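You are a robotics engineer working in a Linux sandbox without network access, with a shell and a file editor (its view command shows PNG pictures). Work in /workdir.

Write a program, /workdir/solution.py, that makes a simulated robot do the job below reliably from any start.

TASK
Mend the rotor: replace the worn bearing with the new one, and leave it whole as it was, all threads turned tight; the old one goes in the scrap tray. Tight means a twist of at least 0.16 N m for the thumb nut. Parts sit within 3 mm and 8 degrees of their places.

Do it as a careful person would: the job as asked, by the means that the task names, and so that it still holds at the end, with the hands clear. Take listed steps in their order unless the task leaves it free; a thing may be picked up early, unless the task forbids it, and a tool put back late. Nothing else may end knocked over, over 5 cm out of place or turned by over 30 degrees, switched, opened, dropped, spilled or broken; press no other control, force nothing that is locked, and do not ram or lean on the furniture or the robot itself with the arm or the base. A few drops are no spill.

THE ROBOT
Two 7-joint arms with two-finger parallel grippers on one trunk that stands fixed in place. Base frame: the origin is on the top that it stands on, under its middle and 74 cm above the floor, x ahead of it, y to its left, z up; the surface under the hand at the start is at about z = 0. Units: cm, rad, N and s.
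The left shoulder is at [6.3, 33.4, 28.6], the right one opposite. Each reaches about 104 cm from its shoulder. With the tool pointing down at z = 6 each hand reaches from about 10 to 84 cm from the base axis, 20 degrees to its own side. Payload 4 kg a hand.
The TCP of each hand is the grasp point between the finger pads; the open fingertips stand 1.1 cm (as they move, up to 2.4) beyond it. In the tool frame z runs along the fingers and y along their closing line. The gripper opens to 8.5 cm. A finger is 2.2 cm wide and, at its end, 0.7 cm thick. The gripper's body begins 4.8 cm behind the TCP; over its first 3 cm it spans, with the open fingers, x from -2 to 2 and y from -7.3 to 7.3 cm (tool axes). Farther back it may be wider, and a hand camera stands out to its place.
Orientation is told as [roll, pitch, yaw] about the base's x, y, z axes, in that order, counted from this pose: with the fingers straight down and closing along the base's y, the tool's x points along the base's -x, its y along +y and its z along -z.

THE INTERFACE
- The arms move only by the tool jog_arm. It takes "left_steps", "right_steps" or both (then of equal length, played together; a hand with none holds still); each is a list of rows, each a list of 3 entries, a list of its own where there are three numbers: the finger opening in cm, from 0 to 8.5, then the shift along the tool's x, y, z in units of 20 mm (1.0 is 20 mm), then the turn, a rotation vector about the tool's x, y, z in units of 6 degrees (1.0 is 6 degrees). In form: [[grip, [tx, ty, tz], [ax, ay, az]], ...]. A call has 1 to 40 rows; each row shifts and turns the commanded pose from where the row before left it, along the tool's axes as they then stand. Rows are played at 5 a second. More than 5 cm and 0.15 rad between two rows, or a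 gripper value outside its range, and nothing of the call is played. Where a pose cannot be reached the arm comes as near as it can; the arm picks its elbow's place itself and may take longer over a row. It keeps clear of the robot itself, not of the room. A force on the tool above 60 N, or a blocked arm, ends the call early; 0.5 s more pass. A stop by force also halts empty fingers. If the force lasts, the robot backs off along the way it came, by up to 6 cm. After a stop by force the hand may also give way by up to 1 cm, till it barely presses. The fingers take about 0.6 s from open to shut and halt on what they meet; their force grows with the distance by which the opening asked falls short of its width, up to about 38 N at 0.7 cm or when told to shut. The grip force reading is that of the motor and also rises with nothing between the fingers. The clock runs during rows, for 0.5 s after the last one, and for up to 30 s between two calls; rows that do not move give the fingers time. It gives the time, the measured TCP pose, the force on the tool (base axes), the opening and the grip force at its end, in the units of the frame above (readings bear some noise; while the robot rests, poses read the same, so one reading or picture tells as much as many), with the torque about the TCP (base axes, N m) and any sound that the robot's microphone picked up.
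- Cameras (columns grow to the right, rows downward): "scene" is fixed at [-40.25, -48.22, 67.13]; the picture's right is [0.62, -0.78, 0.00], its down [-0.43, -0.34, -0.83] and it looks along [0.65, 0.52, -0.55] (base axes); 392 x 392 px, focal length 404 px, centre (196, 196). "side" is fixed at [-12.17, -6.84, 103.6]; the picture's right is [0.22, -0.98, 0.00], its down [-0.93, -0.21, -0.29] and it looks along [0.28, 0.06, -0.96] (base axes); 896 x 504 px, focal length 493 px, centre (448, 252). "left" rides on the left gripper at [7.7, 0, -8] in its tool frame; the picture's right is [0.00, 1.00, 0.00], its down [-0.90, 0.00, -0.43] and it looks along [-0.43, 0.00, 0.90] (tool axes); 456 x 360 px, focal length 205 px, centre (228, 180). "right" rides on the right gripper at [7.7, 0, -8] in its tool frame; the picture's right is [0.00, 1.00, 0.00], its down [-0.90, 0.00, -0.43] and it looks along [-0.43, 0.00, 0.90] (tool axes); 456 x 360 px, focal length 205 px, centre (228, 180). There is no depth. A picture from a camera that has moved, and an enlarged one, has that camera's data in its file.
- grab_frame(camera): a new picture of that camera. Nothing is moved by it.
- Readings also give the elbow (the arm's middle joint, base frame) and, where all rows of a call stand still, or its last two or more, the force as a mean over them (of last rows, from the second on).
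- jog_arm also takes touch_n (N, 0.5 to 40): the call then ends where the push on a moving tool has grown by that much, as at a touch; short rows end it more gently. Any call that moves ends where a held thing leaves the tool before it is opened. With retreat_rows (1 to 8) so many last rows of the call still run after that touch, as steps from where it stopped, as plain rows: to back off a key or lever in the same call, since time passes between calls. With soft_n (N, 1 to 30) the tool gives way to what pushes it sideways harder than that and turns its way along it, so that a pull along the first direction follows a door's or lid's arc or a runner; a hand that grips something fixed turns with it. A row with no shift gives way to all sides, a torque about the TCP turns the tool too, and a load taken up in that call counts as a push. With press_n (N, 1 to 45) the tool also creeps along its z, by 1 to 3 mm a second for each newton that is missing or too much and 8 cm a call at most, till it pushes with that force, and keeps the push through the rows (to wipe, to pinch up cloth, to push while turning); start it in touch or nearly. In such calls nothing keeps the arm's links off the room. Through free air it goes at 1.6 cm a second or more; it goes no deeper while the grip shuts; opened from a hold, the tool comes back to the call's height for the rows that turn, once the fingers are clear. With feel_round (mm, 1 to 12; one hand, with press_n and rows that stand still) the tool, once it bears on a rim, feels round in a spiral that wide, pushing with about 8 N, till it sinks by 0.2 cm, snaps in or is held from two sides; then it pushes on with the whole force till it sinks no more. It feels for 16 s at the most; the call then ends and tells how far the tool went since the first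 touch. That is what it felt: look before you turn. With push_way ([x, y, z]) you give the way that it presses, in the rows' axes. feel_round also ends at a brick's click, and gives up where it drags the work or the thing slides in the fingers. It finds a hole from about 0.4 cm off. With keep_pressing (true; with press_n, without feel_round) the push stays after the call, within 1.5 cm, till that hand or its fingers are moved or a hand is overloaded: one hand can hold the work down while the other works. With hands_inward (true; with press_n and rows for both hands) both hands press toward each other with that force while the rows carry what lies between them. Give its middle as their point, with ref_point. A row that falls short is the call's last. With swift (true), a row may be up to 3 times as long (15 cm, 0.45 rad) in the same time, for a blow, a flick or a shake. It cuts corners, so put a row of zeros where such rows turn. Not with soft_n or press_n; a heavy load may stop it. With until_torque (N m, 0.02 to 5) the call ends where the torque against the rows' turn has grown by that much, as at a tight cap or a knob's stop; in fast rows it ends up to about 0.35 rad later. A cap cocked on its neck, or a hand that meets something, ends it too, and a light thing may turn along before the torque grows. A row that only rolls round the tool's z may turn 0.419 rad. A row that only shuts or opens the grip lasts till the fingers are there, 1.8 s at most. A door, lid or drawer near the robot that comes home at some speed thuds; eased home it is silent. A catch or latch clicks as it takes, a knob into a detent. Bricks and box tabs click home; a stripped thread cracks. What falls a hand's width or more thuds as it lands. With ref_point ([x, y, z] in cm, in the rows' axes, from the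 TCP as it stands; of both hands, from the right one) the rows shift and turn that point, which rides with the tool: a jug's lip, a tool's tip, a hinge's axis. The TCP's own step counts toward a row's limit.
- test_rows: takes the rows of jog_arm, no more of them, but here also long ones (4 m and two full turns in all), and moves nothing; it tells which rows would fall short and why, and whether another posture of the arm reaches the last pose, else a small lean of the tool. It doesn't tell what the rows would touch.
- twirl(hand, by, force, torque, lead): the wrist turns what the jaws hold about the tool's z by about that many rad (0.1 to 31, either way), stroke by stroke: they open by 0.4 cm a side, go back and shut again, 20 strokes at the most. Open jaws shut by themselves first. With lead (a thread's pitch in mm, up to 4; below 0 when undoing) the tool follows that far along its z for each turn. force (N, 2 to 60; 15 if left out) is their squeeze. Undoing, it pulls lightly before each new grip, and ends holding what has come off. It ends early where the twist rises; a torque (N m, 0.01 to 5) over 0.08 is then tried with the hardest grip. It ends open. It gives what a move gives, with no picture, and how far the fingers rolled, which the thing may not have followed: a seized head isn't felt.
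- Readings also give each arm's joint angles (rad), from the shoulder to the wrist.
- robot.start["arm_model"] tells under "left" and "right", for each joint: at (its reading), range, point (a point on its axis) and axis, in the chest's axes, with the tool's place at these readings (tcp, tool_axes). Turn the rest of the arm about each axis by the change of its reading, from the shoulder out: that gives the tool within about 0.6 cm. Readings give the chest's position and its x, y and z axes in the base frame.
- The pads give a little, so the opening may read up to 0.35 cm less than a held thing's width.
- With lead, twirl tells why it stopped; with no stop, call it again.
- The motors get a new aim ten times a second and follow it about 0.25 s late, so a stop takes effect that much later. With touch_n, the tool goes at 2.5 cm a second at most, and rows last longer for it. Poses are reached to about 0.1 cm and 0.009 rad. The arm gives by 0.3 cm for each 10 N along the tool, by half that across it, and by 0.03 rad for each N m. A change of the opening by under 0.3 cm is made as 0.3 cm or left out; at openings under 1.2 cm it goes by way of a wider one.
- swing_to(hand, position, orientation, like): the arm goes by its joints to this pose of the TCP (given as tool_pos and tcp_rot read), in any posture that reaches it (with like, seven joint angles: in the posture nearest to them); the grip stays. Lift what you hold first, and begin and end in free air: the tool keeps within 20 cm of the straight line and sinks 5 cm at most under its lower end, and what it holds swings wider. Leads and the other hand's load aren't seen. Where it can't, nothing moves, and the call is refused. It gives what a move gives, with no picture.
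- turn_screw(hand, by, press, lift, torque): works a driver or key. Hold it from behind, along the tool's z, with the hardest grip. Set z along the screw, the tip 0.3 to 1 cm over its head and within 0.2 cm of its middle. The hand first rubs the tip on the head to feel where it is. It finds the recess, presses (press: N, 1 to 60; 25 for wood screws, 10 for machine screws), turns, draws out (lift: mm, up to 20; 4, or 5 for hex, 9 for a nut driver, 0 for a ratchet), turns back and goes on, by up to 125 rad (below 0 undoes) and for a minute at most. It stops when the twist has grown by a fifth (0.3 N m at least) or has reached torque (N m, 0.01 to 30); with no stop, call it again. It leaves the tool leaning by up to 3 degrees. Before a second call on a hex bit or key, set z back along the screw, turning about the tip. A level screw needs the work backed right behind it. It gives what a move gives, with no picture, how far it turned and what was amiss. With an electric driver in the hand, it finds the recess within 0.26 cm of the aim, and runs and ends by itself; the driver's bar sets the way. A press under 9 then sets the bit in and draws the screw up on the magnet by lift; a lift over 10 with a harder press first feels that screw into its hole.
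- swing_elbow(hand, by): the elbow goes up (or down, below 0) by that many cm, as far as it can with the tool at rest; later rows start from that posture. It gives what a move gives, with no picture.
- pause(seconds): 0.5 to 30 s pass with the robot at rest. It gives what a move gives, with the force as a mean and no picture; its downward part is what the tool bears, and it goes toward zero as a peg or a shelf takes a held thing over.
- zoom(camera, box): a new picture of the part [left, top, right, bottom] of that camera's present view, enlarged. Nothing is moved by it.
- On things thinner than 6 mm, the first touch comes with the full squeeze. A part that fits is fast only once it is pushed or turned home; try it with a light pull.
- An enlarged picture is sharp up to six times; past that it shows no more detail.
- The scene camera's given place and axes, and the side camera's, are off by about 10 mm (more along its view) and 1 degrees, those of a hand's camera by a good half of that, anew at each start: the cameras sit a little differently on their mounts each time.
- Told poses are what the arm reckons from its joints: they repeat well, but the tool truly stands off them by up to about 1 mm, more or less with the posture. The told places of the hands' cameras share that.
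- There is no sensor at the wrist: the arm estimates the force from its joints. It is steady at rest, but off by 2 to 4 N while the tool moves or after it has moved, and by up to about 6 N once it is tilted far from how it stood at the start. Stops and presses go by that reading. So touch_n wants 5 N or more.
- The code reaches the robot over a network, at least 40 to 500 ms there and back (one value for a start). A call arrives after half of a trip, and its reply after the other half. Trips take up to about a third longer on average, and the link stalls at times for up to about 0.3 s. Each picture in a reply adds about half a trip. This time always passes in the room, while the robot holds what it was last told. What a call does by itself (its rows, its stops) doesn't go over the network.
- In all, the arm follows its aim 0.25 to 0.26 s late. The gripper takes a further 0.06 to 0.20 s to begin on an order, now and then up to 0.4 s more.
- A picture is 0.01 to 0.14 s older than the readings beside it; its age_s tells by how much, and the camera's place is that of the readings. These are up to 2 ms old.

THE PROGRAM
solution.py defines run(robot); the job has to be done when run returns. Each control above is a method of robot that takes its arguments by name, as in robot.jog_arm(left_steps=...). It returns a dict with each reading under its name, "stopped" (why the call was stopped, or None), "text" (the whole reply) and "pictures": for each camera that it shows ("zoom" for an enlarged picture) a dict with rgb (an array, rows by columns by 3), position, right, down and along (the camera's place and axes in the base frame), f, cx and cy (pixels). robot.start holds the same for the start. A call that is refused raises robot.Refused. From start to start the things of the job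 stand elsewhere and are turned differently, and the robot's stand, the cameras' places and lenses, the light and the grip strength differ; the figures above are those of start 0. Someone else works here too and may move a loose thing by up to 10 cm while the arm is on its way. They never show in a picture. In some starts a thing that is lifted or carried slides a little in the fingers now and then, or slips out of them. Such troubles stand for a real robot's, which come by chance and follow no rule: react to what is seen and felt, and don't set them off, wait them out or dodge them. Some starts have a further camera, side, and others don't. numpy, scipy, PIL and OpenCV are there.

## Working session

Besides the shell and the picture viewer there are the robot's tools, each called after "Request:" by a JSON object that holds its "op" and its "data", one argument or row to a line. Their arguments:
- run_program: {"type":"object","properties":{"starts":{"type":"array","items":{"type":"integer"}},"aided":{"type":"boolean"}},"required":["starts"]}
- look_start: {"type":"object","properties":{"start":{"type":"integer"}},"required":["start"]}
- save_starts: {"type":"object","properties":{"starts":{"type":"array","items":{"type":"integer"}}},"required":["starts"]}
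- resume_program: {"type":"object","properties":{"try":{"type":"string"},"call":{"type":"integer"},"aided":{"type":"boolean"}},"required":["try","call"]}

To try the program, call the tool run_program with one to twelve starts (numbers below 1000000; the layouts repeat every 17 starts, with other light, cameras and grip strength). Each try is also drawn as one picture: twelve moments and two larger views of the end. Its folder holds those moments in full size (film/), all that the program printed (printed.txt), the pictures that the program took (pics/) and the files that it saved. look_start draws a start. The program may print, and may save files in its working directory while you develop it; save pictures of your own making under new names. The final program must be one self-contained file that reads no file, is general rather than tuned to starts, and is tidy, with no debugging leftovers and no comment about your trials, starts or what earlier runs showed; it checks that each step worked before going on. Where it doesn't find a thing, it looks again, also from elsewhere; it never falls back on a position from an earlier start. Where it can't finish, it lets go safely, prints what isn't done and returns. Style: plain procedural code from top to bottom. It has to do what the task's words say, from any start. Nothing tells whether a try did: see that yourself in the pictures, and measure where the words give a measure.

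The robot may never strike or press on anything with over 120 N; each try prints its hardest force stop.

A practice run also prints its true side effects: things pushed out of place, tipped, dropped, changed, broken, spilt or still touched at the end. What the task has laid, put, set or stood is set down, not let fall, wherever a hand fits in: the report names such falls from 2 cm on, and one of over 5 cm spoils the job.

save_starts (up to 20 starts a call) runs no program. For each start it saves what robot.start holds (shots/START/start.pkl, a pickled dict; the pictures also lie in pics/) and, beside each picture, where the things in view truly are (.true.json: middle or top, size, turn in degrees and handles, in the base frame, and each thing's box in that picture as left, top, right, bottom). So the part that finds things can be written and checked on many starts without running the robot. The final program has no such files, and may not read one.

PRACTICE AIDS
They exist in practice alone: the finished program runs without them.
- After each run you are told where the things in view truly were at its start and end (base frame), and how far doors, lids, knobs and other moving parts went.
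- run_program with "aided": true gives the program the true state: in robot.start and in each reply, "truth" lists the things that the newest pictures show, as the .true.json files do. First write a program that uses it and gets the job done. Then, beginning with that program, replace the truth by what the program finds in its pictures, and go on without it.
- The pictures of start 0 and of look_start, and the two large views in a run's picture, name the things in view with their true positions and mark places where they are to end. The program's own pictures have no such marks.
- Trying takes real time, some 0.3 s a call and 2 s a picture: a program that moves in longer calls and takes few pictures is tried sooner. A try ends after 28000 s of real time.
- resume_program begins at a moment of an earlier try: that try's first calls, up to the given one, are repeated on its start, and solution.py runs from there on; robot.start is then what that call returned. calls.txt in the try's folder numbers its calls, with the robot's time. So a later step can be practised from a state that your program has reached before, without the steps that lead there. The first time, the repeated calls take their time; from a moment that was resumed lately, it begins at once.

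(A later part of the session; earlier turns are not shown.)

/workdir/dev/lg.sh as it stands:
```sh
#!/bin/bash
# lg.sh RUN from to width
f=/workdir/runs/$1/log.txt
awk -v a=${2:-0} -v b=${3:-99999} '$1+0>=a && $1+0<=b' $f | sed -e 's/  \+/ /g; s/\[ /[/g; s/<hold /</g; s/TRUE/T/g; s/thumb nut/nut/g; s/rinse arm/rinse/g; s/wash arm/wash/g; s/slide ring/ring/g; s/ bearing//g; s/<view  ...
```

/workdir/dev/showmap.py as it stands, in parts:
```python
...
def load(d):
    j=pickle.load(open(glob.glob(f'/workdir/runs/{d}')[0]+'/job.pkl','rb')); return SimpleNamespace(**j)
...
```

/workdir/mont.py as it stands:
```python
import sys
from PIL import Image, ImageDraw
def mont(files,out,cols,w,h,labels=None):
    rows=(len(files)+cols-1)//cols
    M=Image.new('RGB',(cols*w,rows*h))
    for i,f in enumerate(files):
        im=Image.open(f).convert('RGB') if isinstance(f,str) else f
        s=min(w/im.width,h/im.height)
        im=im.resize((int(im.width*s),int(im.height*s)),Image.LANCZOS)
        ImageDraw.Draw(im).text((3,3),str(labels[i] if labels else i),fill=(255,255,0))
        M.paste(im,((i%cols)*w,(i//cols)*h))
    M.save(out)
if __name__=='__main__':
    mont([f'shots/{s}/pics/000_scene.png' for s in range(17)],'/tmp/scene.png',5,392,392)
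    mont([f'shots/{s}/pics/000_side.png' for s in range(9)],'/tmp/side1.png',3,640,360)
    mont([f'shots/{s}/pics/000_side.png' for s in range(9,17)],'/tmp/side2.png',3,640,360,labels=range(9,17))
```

```bash
cd /workdir; for r in 016_start6 016_start10 016_start2 016_start9 016_start16 016_start22 016_start24 016_start3; do echo "== $r"; dev/lg.sh $r 0 9999 200 | grep -E '!!|test:|REFUSED|-> False|Stuck|slipped|find_again|END' | grep -v 'nut_is_free' | cut -c1-170 | head -24; done
```

```text
== 016_start6
 101.5 #78 feel_table([39.94 0.67 2.6 ]) -> False 
 117.2 #88 feel_table([35.63 20.47 2.6 ]) -> False 
 134.3 #98 feel_table([35.94 4.67 2.6 ]) -> False 
 149.8 #108 feel_table([35.63 16.47 2.6 ]) -> False 
 213.7 #158 feel_table([34.5 -15.69 0.8 ]) -> False 
 222.9 #164 !! jog_arm ['right hand out of reach, approached as far as the arm can: row 7 (row 7: the arm would meet the other arm; short by 2.9 cm and 0.035 rad)']
 844.4 #490 !! jog_arm ['stopped in row 5 (right hand): the torque grew by the amount asked; ']
 888.4 #512 !! jog_arm ['stopped in row 13 (right hand): the torque grew by the amount asked; ']
 929.4 #534 !! jog_arm ['stopped in row 16 (right hand): the torque grew by the amount asked; ']
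 946.6 #547 END real 2737 cpu 25
== 016_start10
 111.7 #84 feel_table([-12.36 24.14 2]) -> False 
 116.0 #88 test: (row 2: the arm would meet the robot's body; short by 0.8 cm and 0.017 rad; another posture of the arm reaches
 116.0 #89 test: (row 2: the arm would meet the robot's body; short by 0.8 cm and 0.0 rad; another posture of the arm reaches t
 116.0 #90 test: (row 2: the arm would meet the robot's body; short by 0.8 cm and 0.0 rad; another posture of the arm reaches t
 132.1 #100 feel_table([-10.36 22.14 2]) -> False 
 193.9 #136 feel_table([-10.65 14.2 0.8 ]) -> False 
 895.2 #486 !! jog_arm ['stopped in row 16 (right hand): the torque grew by the amount asked; ']
 910.6 #499 END real 2604 cpu 25
== 016_start2
 349.9 #243 !! jog_arm ['stopped in row 6 (left hand): the held thing left the tool; ']
 349.9 #243 find_again()
 698.7 #451 !! jog_arm ['stopped in row 16 (left hand): the torque grew by the amount asked; ']
 715.2 #465 END real 2144 cpu 22
== 016_start9
 82.9 #78 feel_table([39.88 -1.7 2.6 ]) -> False 
 96.7 #88 feel_table([37.88 -5.7 2.6 ]) -> False 
 129.3 #112 feel_table([37.14 3.87 2]) -> False 
 741.1 #475 !! jog_arm ['stopped in row 15 (left hand): the torque grew by the amount asked; ']
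 757.9 #489 END real 2268 cpu 25
== 016_start16
 80.0 #77 feel_table([33.04 1.89 2.6 ]) -> False 
 93.4 #87 feel_table([31.04 1.89 2.6 ]) -> False 
 106.8 #97 feel_table([31.04 -28.11 2.6 ]) -> False 
 120.2 #107 feel_table([31.04 -12.11 2.6 ]) -> False 
 133.3 #117 feel_table([29.04 -0.11 2.6 ]) -> False 
 146.4 #127 feel_table([29.04 -28.11 2.6 ]) -> False 
 230.2 #194 feel_table([29.73 12.95 2]) -> False 
 428.1 #305 test: (row 2: the arm would meet the other arm; short by 5.9 cm and 0.0 rad; another posture of the arm reaches the 
 428.1 #306 test: (row 2: the arm would meet the other arm; short by 5.9 cm and 0.0 rad; another posture of the arm reaches the 
 428.1 #307 test: (row 2: the arm would meet the other arm; short by 5.9 cm and 0.0 rad; another posture of the arm reaches the 
 594.0 #431 test: (row 2: the arm would meet the other arm; short by 5.9 cm and 0.0 rad; another posture of the arm reaches the 
 594.0 #432 test: (row 2: the arm would meet the other arm; short by 5.9 cm and 0.0 rad; another posture of the arm reaches the 
 594.0 #433 test: (row 2: the arm would meet the other arm; short by 5.9 cm and 0.0 rad; another posture of the arm reaches the 
 594.0 #435 test: (row 2: the arm would meet the other arm; short by 5.9 cm and 0.0 rad; another posture of the arm reaches the 
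 594.0 #436 test: (row 2: the arm would meet the other arm; short by 5.9 cm and 0.0 rad; another posture of the arm reaches the 
 594.0 #437 test: (row 2: the arm would meet the other arm; short by 5.9 cm and 0.0 rad; another posture of the arm reaches the 
 798.4 #547 !! jog_arm ['stopped in row 12 (left hand): the torque grew by the amount asked; ']
 815.5 #561 END real 2470 cpu 27
== 016_start22
 352.5 #237 test: (row 11: the arm would meet the robot's body; short by 3.8 cm and 0.0 rad; another posture of the arm reaches 
 709.3 #438 !! jog_arm ['stopped in row 16 (left hand): the torque grew by the amount asked; ']
 725.2 #452 END real 2158 cpu 21
== 016_start24
 111.2 #92 feel_table([-12.63 22.26 0.8 ]) -> False 
 127.0 #102 feel_table([-10.63 22.26 0.8 ]) -> False 
 142.6 #112 feel_table([-10.63 16.26 0.8 ]) -> False 
 789.8 #457 !! jog_arm ['stopped in row 15 (right hand): the torque grew by the amount asked; ']
 804.2 #470 END real 2328 cpu 24
== 016_start3
 65.2 #56 test: (row 15: the arm would meet the robot's body; short by 0.0 cm and 0.07 rad; no clear posture reaches the last 
 65.2 #60 test: (row 21: the arm would meet the robot's body; short by 0.1 cm and 0.105 rad; no clear posture reaches the last
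 77.2 #70 test: (row 5: the arm would meet the robot's body; short by 2.8 cm and 0.209 rad; another posture of the arm reaches
 104.0 #87 test: (row 5: the arm would meet the robot's body; short by 3.0 cm and 0.227 rad; another posture of the arm reaches
 126.3 #101 feel_table([-23.7 -31.51 2]) -> False 
 596.9 #383 REFUSED swing_to it found no way there; nothing moved
 600.5 #386 REFUSED swing_to it found no way there; nothing moved
 605.4 #389 REFUSED swing_to it found no way there; nothing moved
 609.0 #392 REFUSED swing_to it found no way there; nothing moved
 612.6 #395 REFUSED swing_to it found no way there; nothing moved
 616.1 #398 REFUSED swing_to it found no way there; nothing moved
 619.6 #401 REFUSED swing_to it found no way there; nothing moved
 623.4 #404 REFUSED swing_to it found no way there; nothing moved
 636.1 #414 REFUSED swing_to it found no way there; nothing moved
 639.5 #417 REFUSED swing_to it found no way there; nothing moved
 643.0 #420 REFUSED swing_to it found no way there; nothing moved
 721.0 #457 test: (row 5: the arm would meet the robot's body; short by 4.2 cm and 0.332 rad; another posture of the arm reaches
 834.9 #530 test: (row 2: the arm would meet the robot's body; short by 1.5 cm and 0.105 rad; another posture of the arm reaches
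 834.9 #532 test: (row 2: the arm would meet the robot's body; short by 1.5 cm and 0.105 rad; another posture of the arm reaches
 935.7 #585 REFUSED swing_to it found no way there; nothing moved
 939.2 #588 REFUSED swing_to it found no way there; nothing moved
 943.2 #591 REFUSED swing_to it found no way there; nothing moved
1326.3 #792 !! jog_arm ['stopped in row 12 (left hand): the torque grew by the amount asked; ']
1350.7 #812 END real 4106 cpu 25
```

```bash
cd /workdir; for r in 016_start6 016_start10 016_start2 016_start9 016_start12 016_start16 016_start22 016_start24 016_start3; do echo "== $r"; dev/lg.sh $r 0 9999 200 | awk '/tighten_nut\(\)/{f=1} f' | grep -E 'turn_hand.*still|let_go' | tail -8 | sed -e 's/.*turn_hand(\[[^]]*\]//; s/p=.*M=/M=/; s/ w=.*g=/ g=/; s/ T .*//; s/.*let_go()/   /; s/nut:.*//' | paste - - | cut -c1-150; done; cat runs/016_start22/printed.txt | tail -30
```

```text
== 016_start6
, 3.87, -32.03, still=2, until_torque=0.33) -> -32.03 M=[-0.14 0.38 -0.01] g=32.8	    Mz=-0.06 
, 187.97, -32.03, still=2, until_torque=0.32) -> 2.10 M=[0.16 0.09 -0.19] g=32.6	    Mz=0.01 
, 2.10, -5.90, still=2) -> -5.90 M=[0.08 0.1 0.46] g=32.8	    Mz=0.07 
, -5.90, -13.90, still=2) -> -13.90 M=[0.04 0.17 0.46] g=32.4	    Mz=0.09 
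== 016_start10
, 194.38, -25.62, still=2, until_torque=0.35) -> -25.62 M=[-0.05 0.09 0.01] g=39.6	    Mz=-0.03 
, 194.38, -25.62, still=2, until_torque=0.35) -> 12.92 M=[0.11 -0.01 -0.17] g=38.3	    Mz=0.13 
, 12.92, 4.92, still=2) -> 4.92 M=[0.19 0.29 0.37] g=39.4	    Mz=0.09 
, 4.92, -3.08, still=2) -> -3.08 M=[-0.29 -0.02 0.49] g=39.7	    Mz=0.06 
== 016_start2
, 25.65, -194.35, still=2, until_torque=0.34) -> -194.35 M=[-0.19 -0.14 -0.14] g=34.7	    Mz=-0.19 
, 25.65, -194.35, still=2, until_torque=0.35) -> -171.00 M=[0.13 -0.07 -0.37] g=32.5	    Mz=-0.14 
, -171.00, -179.00, still=2) -> -179.00 M=[-0.41 -0.07 0.44] g=34.7	    Mz=-0.13 
, -179.00, -187.00, still=2) -> -187.00 M=[-0.25 -0.14 0.22] g=35.5	    Mz=-0.14 
== 016_start9
, 35.64, -184.36, still=2, until_torque=0.35) -> -184.36 M=[-0.15 0.09 -0.01] g=35.7	    Mz=-0.16 
, 35.64, -184.36, still=2, until_torque=0.35) -> -143.79 M=[-0.06 -0.03 -0.33] g=36.0	    Mz=-0.05 
, -143.79, -151.79, still=2) -> -151.79 M=[-0.01 -0.05 0.28] g=35.9	    Mz=-0.06 
, -151.79, -159.79, still=2) -> -159.79 M=[-0.17 -0.21 0.21] g=35.6	    Mz=-0.06 
== 016_start12
, 252.86, 92.86, still=2, until_torque=0.30) -> 92.86 M=[-0.08 -0.18 0.12] g=30.6	    Mz=0.09 
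, 252.86, 92.86, still=2, until_torque=0.31) -> 179.77 M=[0.16 -0.05 0.09] g=30.7	    Mz=0.17 
, 179.77, 171.77, still=2) -> 171.77 M=[-0.04 -0.22 0.52] g=30.5	    Mz=-0.03 
, 171.77, 163.77, still=2) -> 163.77 M=[-0.15 -0.51 0.4 ] g=30.9	    Mz=0.05 
== 016_start16
, -5.66, -13.66, still=2) -> -13.66 M=[-0.02 0. 0.09] g=36.5	    Mz=0.03 
, -13.66, -193.66, still=2, until_torque=0.35) -> -157.02 M=[0.17 0.04 -0.2 ] g=36.3	    Mz=0.07 
, -157.02, -165.02, still=2) -> -165.02 M=[0.05 0. 0.22] g=36.7	    Mz=-0.03 
, -165.02, -173.02, still=2) -> -173.02 M=[0.12 0.13 0.77] g=36.7	    Mz=-0.06 
== 016_start22
, 25.65, -194.35, still=2, until_torque=0.31) -> -194.35 M=[0.42 -0.06 -0.03] g=30.6	    Mz=-0.15 
, 25.65, -194.35, still=2, until_torque=0.30) -> -159.37 M=[0.02 -0.05 -0.26] g=27.7	    Mz=-0.06 
, -159.37, -167.37, still=2) -> -167.37 M=[-0.01 -0.05 0.49] g=30.5	    Mz=0.01 
, -167.37, -175.37, still=2) -> -175.37 M=[-0.2 0.13 0.48] g=30.3	    Mz=-0.11 
== 016_start24
, 194.34, -25.66, still=2, until_torque=0.35) -> -25.66 M=[0.39 0.05 -0.04] g=36.5	    Mz=-0.09 
, 194.34, -25.66, still=2, until_torque=0.35) -> 10.23 M=[0.37 0.18 -0.17] g=37.2	    Mz=-0.06 
, 10.23, 2.23, still=2) -> 2.23 M=[0.7 0.25 0.53] g=36.8	    Mz=-0.03 
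, 2.23, -5.77, still=2) -> -5.77 M=[0.64 0.21 0.32] g=36.7	    Mz=-0.03 
== 016_start3
, -105.57, -113.57, still=2) -> -113.57 M=[-0.12 -0.07 0.88] g=34.7	    Mz=0.32 
, -113.57, -121.57, still=2) -> -121.57 M=[-0.17 -0.12 0.69] g=33.8	    Mz=0.47 
, -121.57, -129.57, still=2) -> -129.57 M=[-0.34 -0.17 0.63] g=33.8	    Mz=0.46 
, -129.57, -137.57, still=2) -> -137.57 M=[-0.16 0.1 0.89] g=33.9	    Mz=0.23 
The rotor is mended and the worn bearing lies in the scrap tray.
```

```bash
cd /workdir; cat dev/spots.py; cat dev/mk.sh; cat dev/ld.py; export OMP_NUM_THREADS=1; dev/mk.sh 015_start3 015_start20 015_start12; python3 dev/spots.py mock_start20
```

```text
"""cost maps of the spots: spots.py mock_start12 ..."""
exec(open('/workdir/dev/ld.py').read())
from mont import mont
ims=[];labs=[]
for r in sys.argv[1:]:
    job=SimpleNamespace(**pickle.load(open(f'/workdir/runs/{r}/plan.pkl','rb')))
    allspots=dict(job.spots)
    for name in (WASH,RINSE,RING):
        job.spots={n:p for n,p in allspots.items() if list(allspots).index(n)<list(allspots).index(name)} if name!=RING else {n:allspots[n] for n in (WASH,RINSE)}
        faces,yaws,costs=rate_spots(job,name,[job.holds[name]])
        im=np.zeros((500,500,3),np.uint8)
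        px=lambda p:(int((p[0]-job.spindle[0]+50)/0.2),int((50-(p[1]-job.spindle[1]))/0.2))
        for i in np.argsort(-costs):
            c=costs[i]; col=(70,0,0) if c>=50 else tuple(int(v) for v in cv2.applyColorMap(np.uint8([[min(c,25)*10]]),cv2.COLORMAP_JET)[0,0,::-1])
            x,y=px(faces[i]); cv2.rectangle(im,(x-4,y-4),(x+4,y+4),col,-1)
        for a,b,rr,f,t in obstacles(supposing(job,reserved=allspots),[]):
            cv2.line(im,px(a),px(b),(255,255,255),1)
            for e in (a,b): cv2.circle(im,px(e),int(rr/0.2),(255,255,255),1)
        for P,col in ((job.table,(255,255,0)),(job.table+job.indoors,(255,0,255))):
            cv2.polylines(im,[cv2.convexHull(np.array([px(p) for p in P]))],True,col,1)
        ims.append(Image.fromarray(im)); labs.append(f'{r} {name} {job.hand} min {costs.min():.1f}')
mont(ims,'/tmp/a.png',3,500,500,labels=labs)
#!/bin/bash
# mk.sh RUN...   (PATCH=file to inject)
cd /workdir; one(){ r=$1; mkdir -p runs/mock_${r#*_}; o=$(python3 dev/mock.py $r $PATCH 2>&1 | cut -c1-260); echo "== $r
$o
$(grep "choose_spot\|feel_t\|choose_str" runs/mock_${r#*_}/log.txt | cut -c14-190 | sed 's/(\([a-z ]*\).*) ->/(\1)/; s/choose_//; s/None//; s/<place//; s/spot//' | tr -s ' '| tr '\n' ';')
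$(grep "choose_hold" runs/mock_${r#*_}/log.txt | sed 's/.*-> <hold//' | awk '!s[$0]++' | grep -v "t0 a0" | tr -d '\n') $(grep END runs/mock_${r#*_}/log.txt)"; }
export -f one; printf '%s\n' "$@" | xargs -P2 -I{} bash -c 'one {}'
import pickle, json, glob, re, sys
import numpy as np
from PIL import Image
sys.path.insert(0,'/workdir')
for n in ('a_head','b_see','c_plan','d_job'): exec(open(f'/workdir/src/{n}.py').read())
np.set_printoptions(precision=2,suppress=True,linewidth=200)
def ldjob(run):
    d=pickle.load(open(f'/workdir/runs/{run}/job.pkl','rb')); return SimpleNamespace(**d)
def ldview(job,run,num):
    f=glob.glob(f'/workdir/runs/{run}/pics/{num:03d}_*.png')[0] if isinstance(num,int) else num
    p=json.load(open(f[:-4]+'.json')); p['rgb']=np.array(Image.open(f).convert('RGB'))
    cam=f[:-4].split('_')[-1]
    return make_view(job,p,job.hand if cam=='zoom' else cam)
== 015_start3
The rotor is mended and the worn bearing lies in the scrap tray.
{'out': ((4.0), 367, [[-4.0, 3.0], [-12.0, -26.0]]), 'swings': 42, 'flip': (30), 'limit': 0, 'stray': 14, 'swdev': (9.5), 'rej': 8, 'n': 1700}
 strokes() <hold thumb nut t-40 a0 s0> [-185.57 -105.57]; feel_table() ; feel_table() True ; (wash arm) [ -9.52 -12.92 2.6 ] 195.0>; feel_table() ; feel_table() ; feel_table() False ; feel_table() True ; (rinse arm) [ 42.48 -36.92 2. ] 105.0>; (thumb nut) [ 30.48 -16.92 1.7 ] 0.0>; feel_table() ; (slide ring) [14.48 13.08 0.8 ] 0.0>; feel_table() ; (spacer) [ 34.48 -20.92 2. ] 0.0>;
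 wash arm t-18 a3.6 s0>  rinse arm t-30 a0 s202>  slide ring t-40 a0 s0>  spacer t-40 a0 s0>  worn bearing t-40 a0 s0>  new bearing t-40 a0 s0>  thumb nut t-40 a0 s0>   587.7 #482  END real 15 cpu 16
== 015_start20
The rotor is mended and the worn bearing lies in the scrap tray.
{'out': ((3.0), 479, [[19.0, 26.0], [14.0, 2.0]]), 'swings': 43, 'flip': (30), 'limit': 0, 'stray': 17, 'swdev': (9.9), 'rej': 11, 'n': 1746}
 strokes() <hold thumb nut t-40 a0 s0> [-185.69 -105.69]; feel_table() True ; (wash arm) [-13.64 -14.92 2.6 ] 195.0>; feel_table() False ; feel_table() ; feel_table() ; feel_table() True ; (rinse arm) [ 42.36 -36.92 2. ] 105.0>; (thumb nut) [ 30.36 -16.92 1.7 ] 0.0>; feel_table() ; feel_table() False ; (slide ring) [14.36 13.08 0.8 ] 0.0>; feel_table() ; (spacer) [ 34.36 -20.92 2. ] 0.0>;
 wash arm t-18 a3.6 s0>  rinse arm t-30 a0 s202>  slide ring t-40 a0 s0>  spacer t-40 a0 s0>  worn bearing t-40 a0 s0>  new bearing t-40 a0 s0>  thumb nut t-40 a0 s0>   599.5 #488  END real 16 cpu 16
== 015_start12
The rotor is mended and the worn bearing lies in the scrap tray.
{'out': ((2.7), 43, [[6.0, -35.0], [7.0, -8.0]]), 'swings': 11, 'flip': (0), 'limit': 0, 'stray': 11, 'swdev': (1.5), 'rej': 0, 'n': 1737}
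 strokes() <hold thumb nut t0 a0 s0> [ 92.89 252.89]; (wash arm) [23.46 15.81 2.6 ] 30.0>; feel_table() True ; (rinse arm) [-8.54 19.81 2. ] 255.0>; (thumb nut) [21.46 23.81 1.7 ] 0.0>; (slide ring) [15.46 19.81 0.8 ] 0.0>; (spacer) [21.46 29.81 2. ] 0.0>; (new bearing) [17.46 33.81 1.2 ] 0.0>;
 wash arm t0 a3.8 s0>  worn bearing t-30 a0 s0>  new bearing t-30 a0 s0>   478.0 #453  END real 22 cpu 22
```

View /workdir/runs/016_start20/film.png

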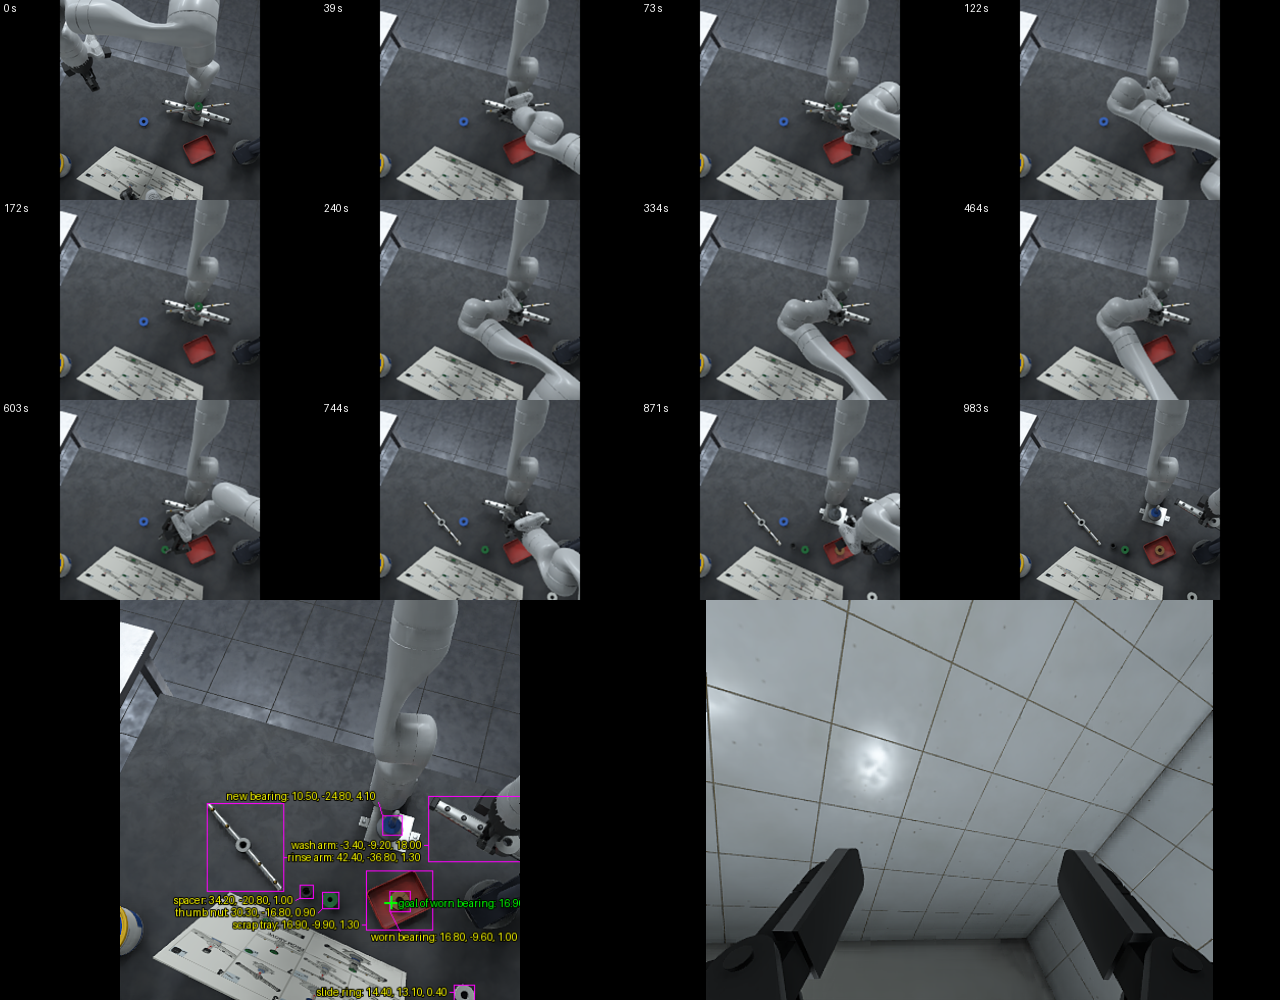

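View /tmp/a.png

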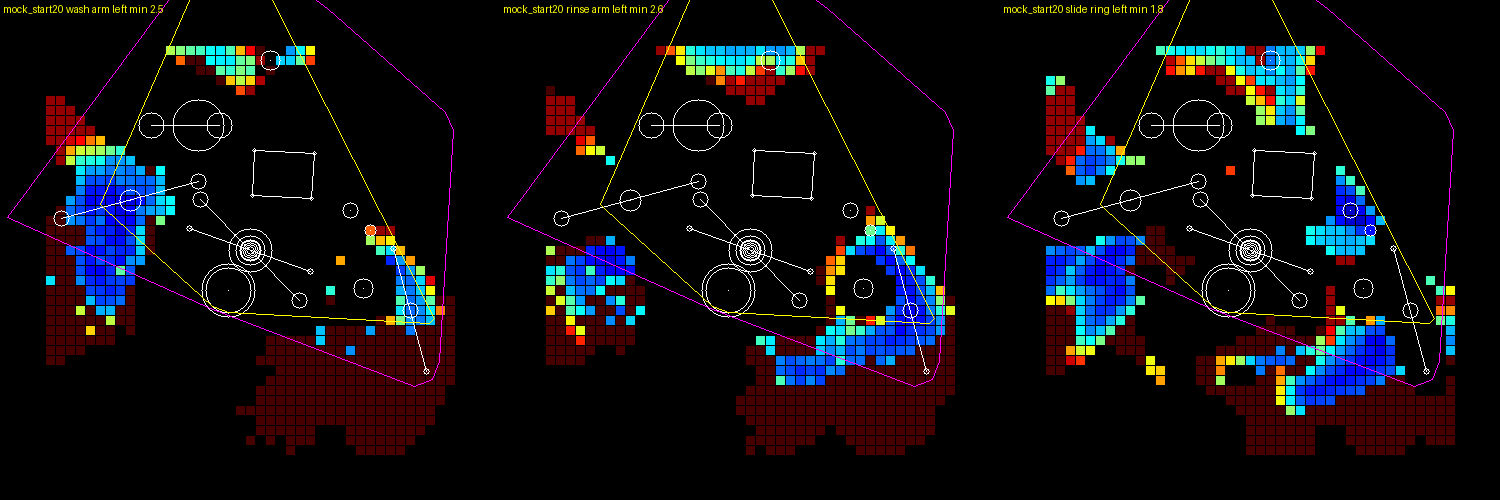

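```bash
cd /workdir; for r in runs/016_* runs/015_*; do dev/lg.sh ${r#runs/} 0 9999 220 | grep -E 'find_face\(rinse|approach\(<rinse.*3.20|grip\(<rinse' | awk '{ $1="";$2=""; print }' | cut -c1-150 | tail -4; echo; done | head -70; python3 - <<'E'
import json,glob
for s in (0,12):
    for f in glob.glob(f'/workdir/shots/{s}/pics/*side.true.json')+glob.glob(f'/workdir/shots/{s}/pics/*scene.true.json'):
        d=json.load(open(f)); 
        for t in (d if isinstance(d,list) else d.get('things',d)):
            if 'rinse' in str(t): print(t)
E
```

```text
  approach(<rinse t0 a0 s180>, [29.73 -11.07 2.01], [149.92], [rinse], 3.20) -> 149.92 q=[0.76 0.49 0.02 2.24 -0.01 0.41 1.88]
  find_face(rinse, [29.73 -11.07 2], 1.50) -> [29.69 -11.13 2] T [29.8, -11.1, 1.3] yaw -30.0
  grip(<rinse t0 a0 s180>) -> True p=[29.75 -11.08 2.8 ] F=[1.3 1. -1.1] M=[-0.15 0.09 0.11] w=3.4 g=39.8 T [29.8, -11.1, 1.3] yaw -30.0
  find_face(rinse, [9.8 4.91 18.74], 1.00) -> [9.73 4.91 18.74] T [9.8, 4.9, 18.0] yaw -65.0 tilt 1

  approach(<rinse t0 a0 s180>, [-8.62 19.78 2.41], [75.49], [rinse], 3.20) -> 75.49 q=[1.76 0.82 -0.14 1.45 0.14 0.88 -0.63]
  find_face(rinse, [-8.62 19.78 2], 1.50) -> [-8.6 19.8 2] T [-8.7, 19.7, 1.3] yaw 72.0
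  grip(<rinse t0 a0 s180>) -> True p=[-8.49 19.73 2.68] F=[-0.2 -0.1 -0.2] M=[-0.24 -0.25 0.23] w=3.4 g=30.7 T [-8.5, 19.7, 1.3] yaw 72.0
  find_face(rinse, [3.46 17.81 18.73], 1.00) -> [3.51 17.82 18.73] T [3.4, 17.8, 18.1] yaw -133.0 tilt 1

  approach(<rinse t0 a0 s0>, [20.23 -9.03 1.99], [255.], [rinse], 3.20) -> 255.00 q=[1.22 0.65 -0.03 1.84 0.03 0.65 0.56]
  find_face(rinse, [20.23 -9.03 2], 1.50) -> [20.23 -9.06 2] T [20.2, -9.0, 1.3] yaw 75.0
  grip(<rinse t0 a0 s0>) -> True p=[20.23 -9.02 2.8 ] F=[1.4 0.2 -0.2] M=[0.16 0.09 0.07] w=3.4 g=36.2 T [20.2, -9.0, 1.3] yaw 75.0
  find_face(rinse, [10.3 -4.85 18.77], 1.00) -> [10.38 -4.93 18.77] T [10.3, -4.8, 18.0] yaw 112.0

  approach(<rinse t0 a0 s0>, [25.77 -25.11 2.09], [44.67], [rinse], 3.20) -> 44.67 q=[1.34 0.96 0.2 1.15 -0.19 1.05 -1.9 ]
  find_face(rinse, [25.77 -25.11 2], 1.50) -> [25.81 -25.09 2] T [25.8, -25.1, 1.3] yaw 44.0
  grip(<rinse t0 a0 s0>) -> True p=[25.77 -25. 2.73] F=[-0.8 0.2 -0.4] M=[-0.14 0.03 -0.14] w=3.4 g=34.9 T [25.8, -25.0, 1.3] yaw 44.0
  find_face(rinse, [9.66 -4.94 18.58], 1.00) -> [9.61 -4.84 18.58] T [9.6, -4.8, 17.9] yaw -65.0

  approach(<rinse t-30 a0 s202>, [10.37 -24.93 12.1 ], [182.], [rotor], 3.20) -> 182.00 q=[1.12 0.89 -0.22 1.1 -0.35 1.32 1.94]
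  grip(<rinse t-30 a0 s202>) -> True p=[10.97 -24.86 13.02] F=[0.8 0.8 -0.6] M=[-0.4 -0.06 0.21] w=3.36 g=38.8 T [10.5, -24.8, 11.4] yaw -20.0

  approach(<rinse t0 a0 s0>, [25.7 1.06 2.08], [59.79], [rinse], 3.20) -> 59.79 q=[1.13 0.55 0.16 2.08 -0.16 0.53 -1.9 ]
  find_face(rinse, [25.7 1.06 2], 1.50) -> [25.68 1.12 2] T [25.7, 1.1, 1.3] yaw 59.0
  grip(<rinse t0 a0 s0>) -> True p=[25.7 1.14 2.69] F=[1.2 0.7 1.2] M=[0.14 0.06 -0.07] w=3.4 g=31.1 T [25.7, 1.1, 1.3] yaw 59.0
  find_face(rinse, [9.77 -4.87 18.67], 1.00) -> [9.68 -4.72 18.67] T [9.7, -4.8, 18.0] yaw -65.0

  approach(<rinse t0 a0 s180>, [23.71 7.06 2.04], [60.08], [rinse], 3.20) -> 60.08 q=[1.34 0.65 0.27 1.87 -0.26 0.66 0.14]
  find_face(rinse, [23.71 7.06 2], 1.50) -> [23.76 7.11 2] T [23.8, 7.1, 1.3] yaw -120.0
  grip(<rinse t0 a0 s180>) -> True p=[23.73 7.12 2.75] F=[0.6 -2.8 -1.1] M=[0.37 0.03 -0.01] w=3.4 g=36.7 T [23.8, 7.1, 1.3] yaw -120.0
  find_face(rinse, [9.76 4.97 18.65], 1.00) -> [9.78 5. 18.65] T [9.8, 5.0, 17.9] yaw -65.0

  approach(<rinse t-30 a0 s202>, [42.55 -37.01 2.04], [-52.8], [rinse], 3.20) -> -52.80 q=[1.15 1.05 0.03 1.08 0.16 0.51 -0.33]
  find_face(rinse, [42.55 -37.01 2], 1.50) -> [42.54 -37.08 2] T [42.5, -37.1, 1.3] yaw 106.0
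  grip(<rinse t-30 a0 s202>) -> True p=[42.15 -36.54 3.07] F=[-2.4 1.3 0.7] M=[-0.09 -0.26 -0.11] w=3.36 g=34.2 T [42.5, -37.1, 1.3] yaw 106.0
  find_face(rinse, [10.57 -24.91 18.51], 1.00) -> [10.6 -24.94 18.51] T [10.5, -24.9, 17.7] yaw -18.0

  approach(<rinse t0 a0 s180>, [29.17 -2.02 2.04], [45.3], [rinse], 3.20) -> 45.30 q=[0.83 0.58 -0.13 2.03 0.14 0.54 -0.27]
  find_face(rinse, [29.17 -2.02 2], 1.50) -> [29.2 -2.01 2] T [29.2, -2.1, 1.3] yaw 45.0
  grip(<rinse t0 a0 s180>) -> True p=[29.2 -1.99 2.81] F=[1. 0.2 0.2] M=[-0.13 0.25 0.26] w=3.4 g=32.1 T [29.2, -2.1, 1.3] yaw 45.0
  find_face(rinse, [15.19 10.02 18.73], 1.00) -> [15.19 10.08 18.73] T [15.2, 9.9, 17.9] yaw 115.0

  approach(<rinse t0 a0 s0>, [29.28 -6.07 2.06], [59.91], [rinse], 3.20) -> 59.91 q=[1.23 0.68 0.29 1.81 -0.29 0.7 -1.81]
  find_face(rinse, [29.28 -6.07 2], 1.50) -> [29.29 -6.04 2] T [29.3, -6.1, 1.3] yaw -120.0
  grip(<rinse t0 a0 s0>) -> True p=[29.23 -6.09 2.75] F=[-0.6 -1. 0.7] M=[-0.03 -0.03 -0.02] w=3.41 g=35.0 T [29.3, -6.1, 1.3] yaw -120.0
  find_face(rinse, [15.18 0.07 18.68], 1.00) -> [15.24 0.03 18.68] T [15.2, 0.0, 17.9] yaw 115.0

  approach(<rinse t0 a0 s180>, [23.8 -11.07 2.05], [30.11], [rinse], 3.20) -> 30.11 q=[1.04 0.44 0.2 2.37 -0.26 0.35 -0.08]
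  find_face(rinse, [23.8 -11.07 2], 1.50) -> [23.72 -11.12 2] T [23.8, -11.1, 1.3] yaw -150.0
  grip(<rinse t0 a0 s180>) -> True p=[23.8 -10.98 2.79] F=[-0.9 -0.5 -1.3] M=[0.16 -0.15 0.15] w=3.4 g=39.6 T [23.8, -11.0, 1.3] yaw -150.0
  find_face(rinse, [9.75 5.02 18.75], 1.00) -> [9.74 4.96 18.75] T [9.8, 5.0, 18.0] yaw -65.0

  approach(<rinse t0 a0 s0>, [21.74 -18.98 2.04], [269.78], [rinse], 3.20) -> 269.78 q=[1.31 0.81 0.06 1.47 -0.06 0.86 0.35]
  find_face(rinse, [21.74 -18.98 2], 1.50) -> [21.76 -19.12 2] T [21.8, -19.1, 1.3] yaw -91.0
  grip(<rinse t0 a0 s0>) -> True p=[21.72 -19.1 2.71] F=[-0.5 0.3 0.8] M=[-0.2 -0.08 0.17] w=3.4 g=38.6 T [21.7, -19.1, 1.3] yaw -91.0
  find_face(rinse, [9.75 -4.89 18.68], 1.00) -> [9.69 -4.81 18.68] T [9.8, -4.9, 18.0] yaw -65.0

  approach(<rinse t0 a0 s180>, [-8.64 19.83 2.07], [74.92], [rinse], 3.20) -> 74.92 q=[1.77 0.83 -0.12 1.45 0.11 0.87 -0.61]
  find_face(rinse, [-8.64 19.83 2], 1.50) -> [-8.62 19.91 2] T [-8.7, 19.8, 1.3] yaw 75.0
  grip(<rinse t0 a0 s180>) -> True p=[-8.59 19.92 2.83] F=[-0.6 -2.8 0.1] M=[0.17 -0.2 0.19] w=3.4 g=30.6 T [-8.6, 19.8, 1.3] yaw 75.0
  find_face(rinse, [3.44 17.81 18.7 ], 1.00) -> [3.45 17.75 18.7 ] T [3.4, 17.8, 17.9] yaw -133.0

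  approach(<rinse t0 a0 s0>, [29.79 -24.19 2.04], [239.82], [rinse], 3.20) -> 239.82 q=[1.09 0.98 -0.19 1.11 0.18 1.07 0.81]
  find_face(rinse, [29.79 -24.19 2], 1.50) -> [29.85 -24.23 2] T [29.8, -24.1, 1.3] yaw -121.0
  grip(<rinse t0 a0 s0>) -> True p=[29.88 -24.25 2.82] F=[0.3 -1.1 1.9] M=[0.14 -0.09 -0.03] w=3.39 g=39.3 T [29.9, -24.2, 1.3] yaw -121.0
  find_face(rinse, [10.01 -0. 18.71], 1.00) -> [10.06 -0.05 18.71] T [10.0, 0.1, 17.9] yaw -64.0

  approach(<rinse t0 a0 s0>, [25.76 -20.97 2.02], [44.67], [rinse], 3.20) -> 44.67 q=[1.31 0.87 0.16 1.34 -0.15 0.94 -1.89]
  find_face(rinse, [25.76 -20.97 2], 1.50) -> [25.77 -20.86 2] T [25.7, -21.0, 1.3] yaw 45.0
{'name': 'rinse arm', 'centre': [9.8, -5.0, 11.3], 'size': [27.0, 3.4, 2.5], 'yaw': -65.0, 'tilt': 0, 'foot_top_z': [10.1, 12.6], 'box': [394, 270, 533, 306]}
{'name': 'rinse arm', 'centre': [9.8, -5.0, 11.3], 'size': [27.0, 3.4, 2.5], 'yaw': -65.0, 'tilt': 0, 'foot_top_z': [10.1, 12.6], 'box': [132, 236, 247, 261]}
{'name': 'rinse arm', 'centre': [3.4, 17.8, 11.3], 'size': [27.0, 3.4, 2.5], 'yaw': -133.0, 'tilt': 0, 'foot_top_z': [10.1, 12.6], 'box': [518, 162, 539, 310]}
{'name': 'rinse arm', 'centre': [3.4, 17.8, 11.3], 'size': [27.0, 3.4, 2.5], 'yaw': -133.0, 'tilt': 0, 'foot_top_z': [10.1, 12.6], 'box': [151, 220, 243, 301]}
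```

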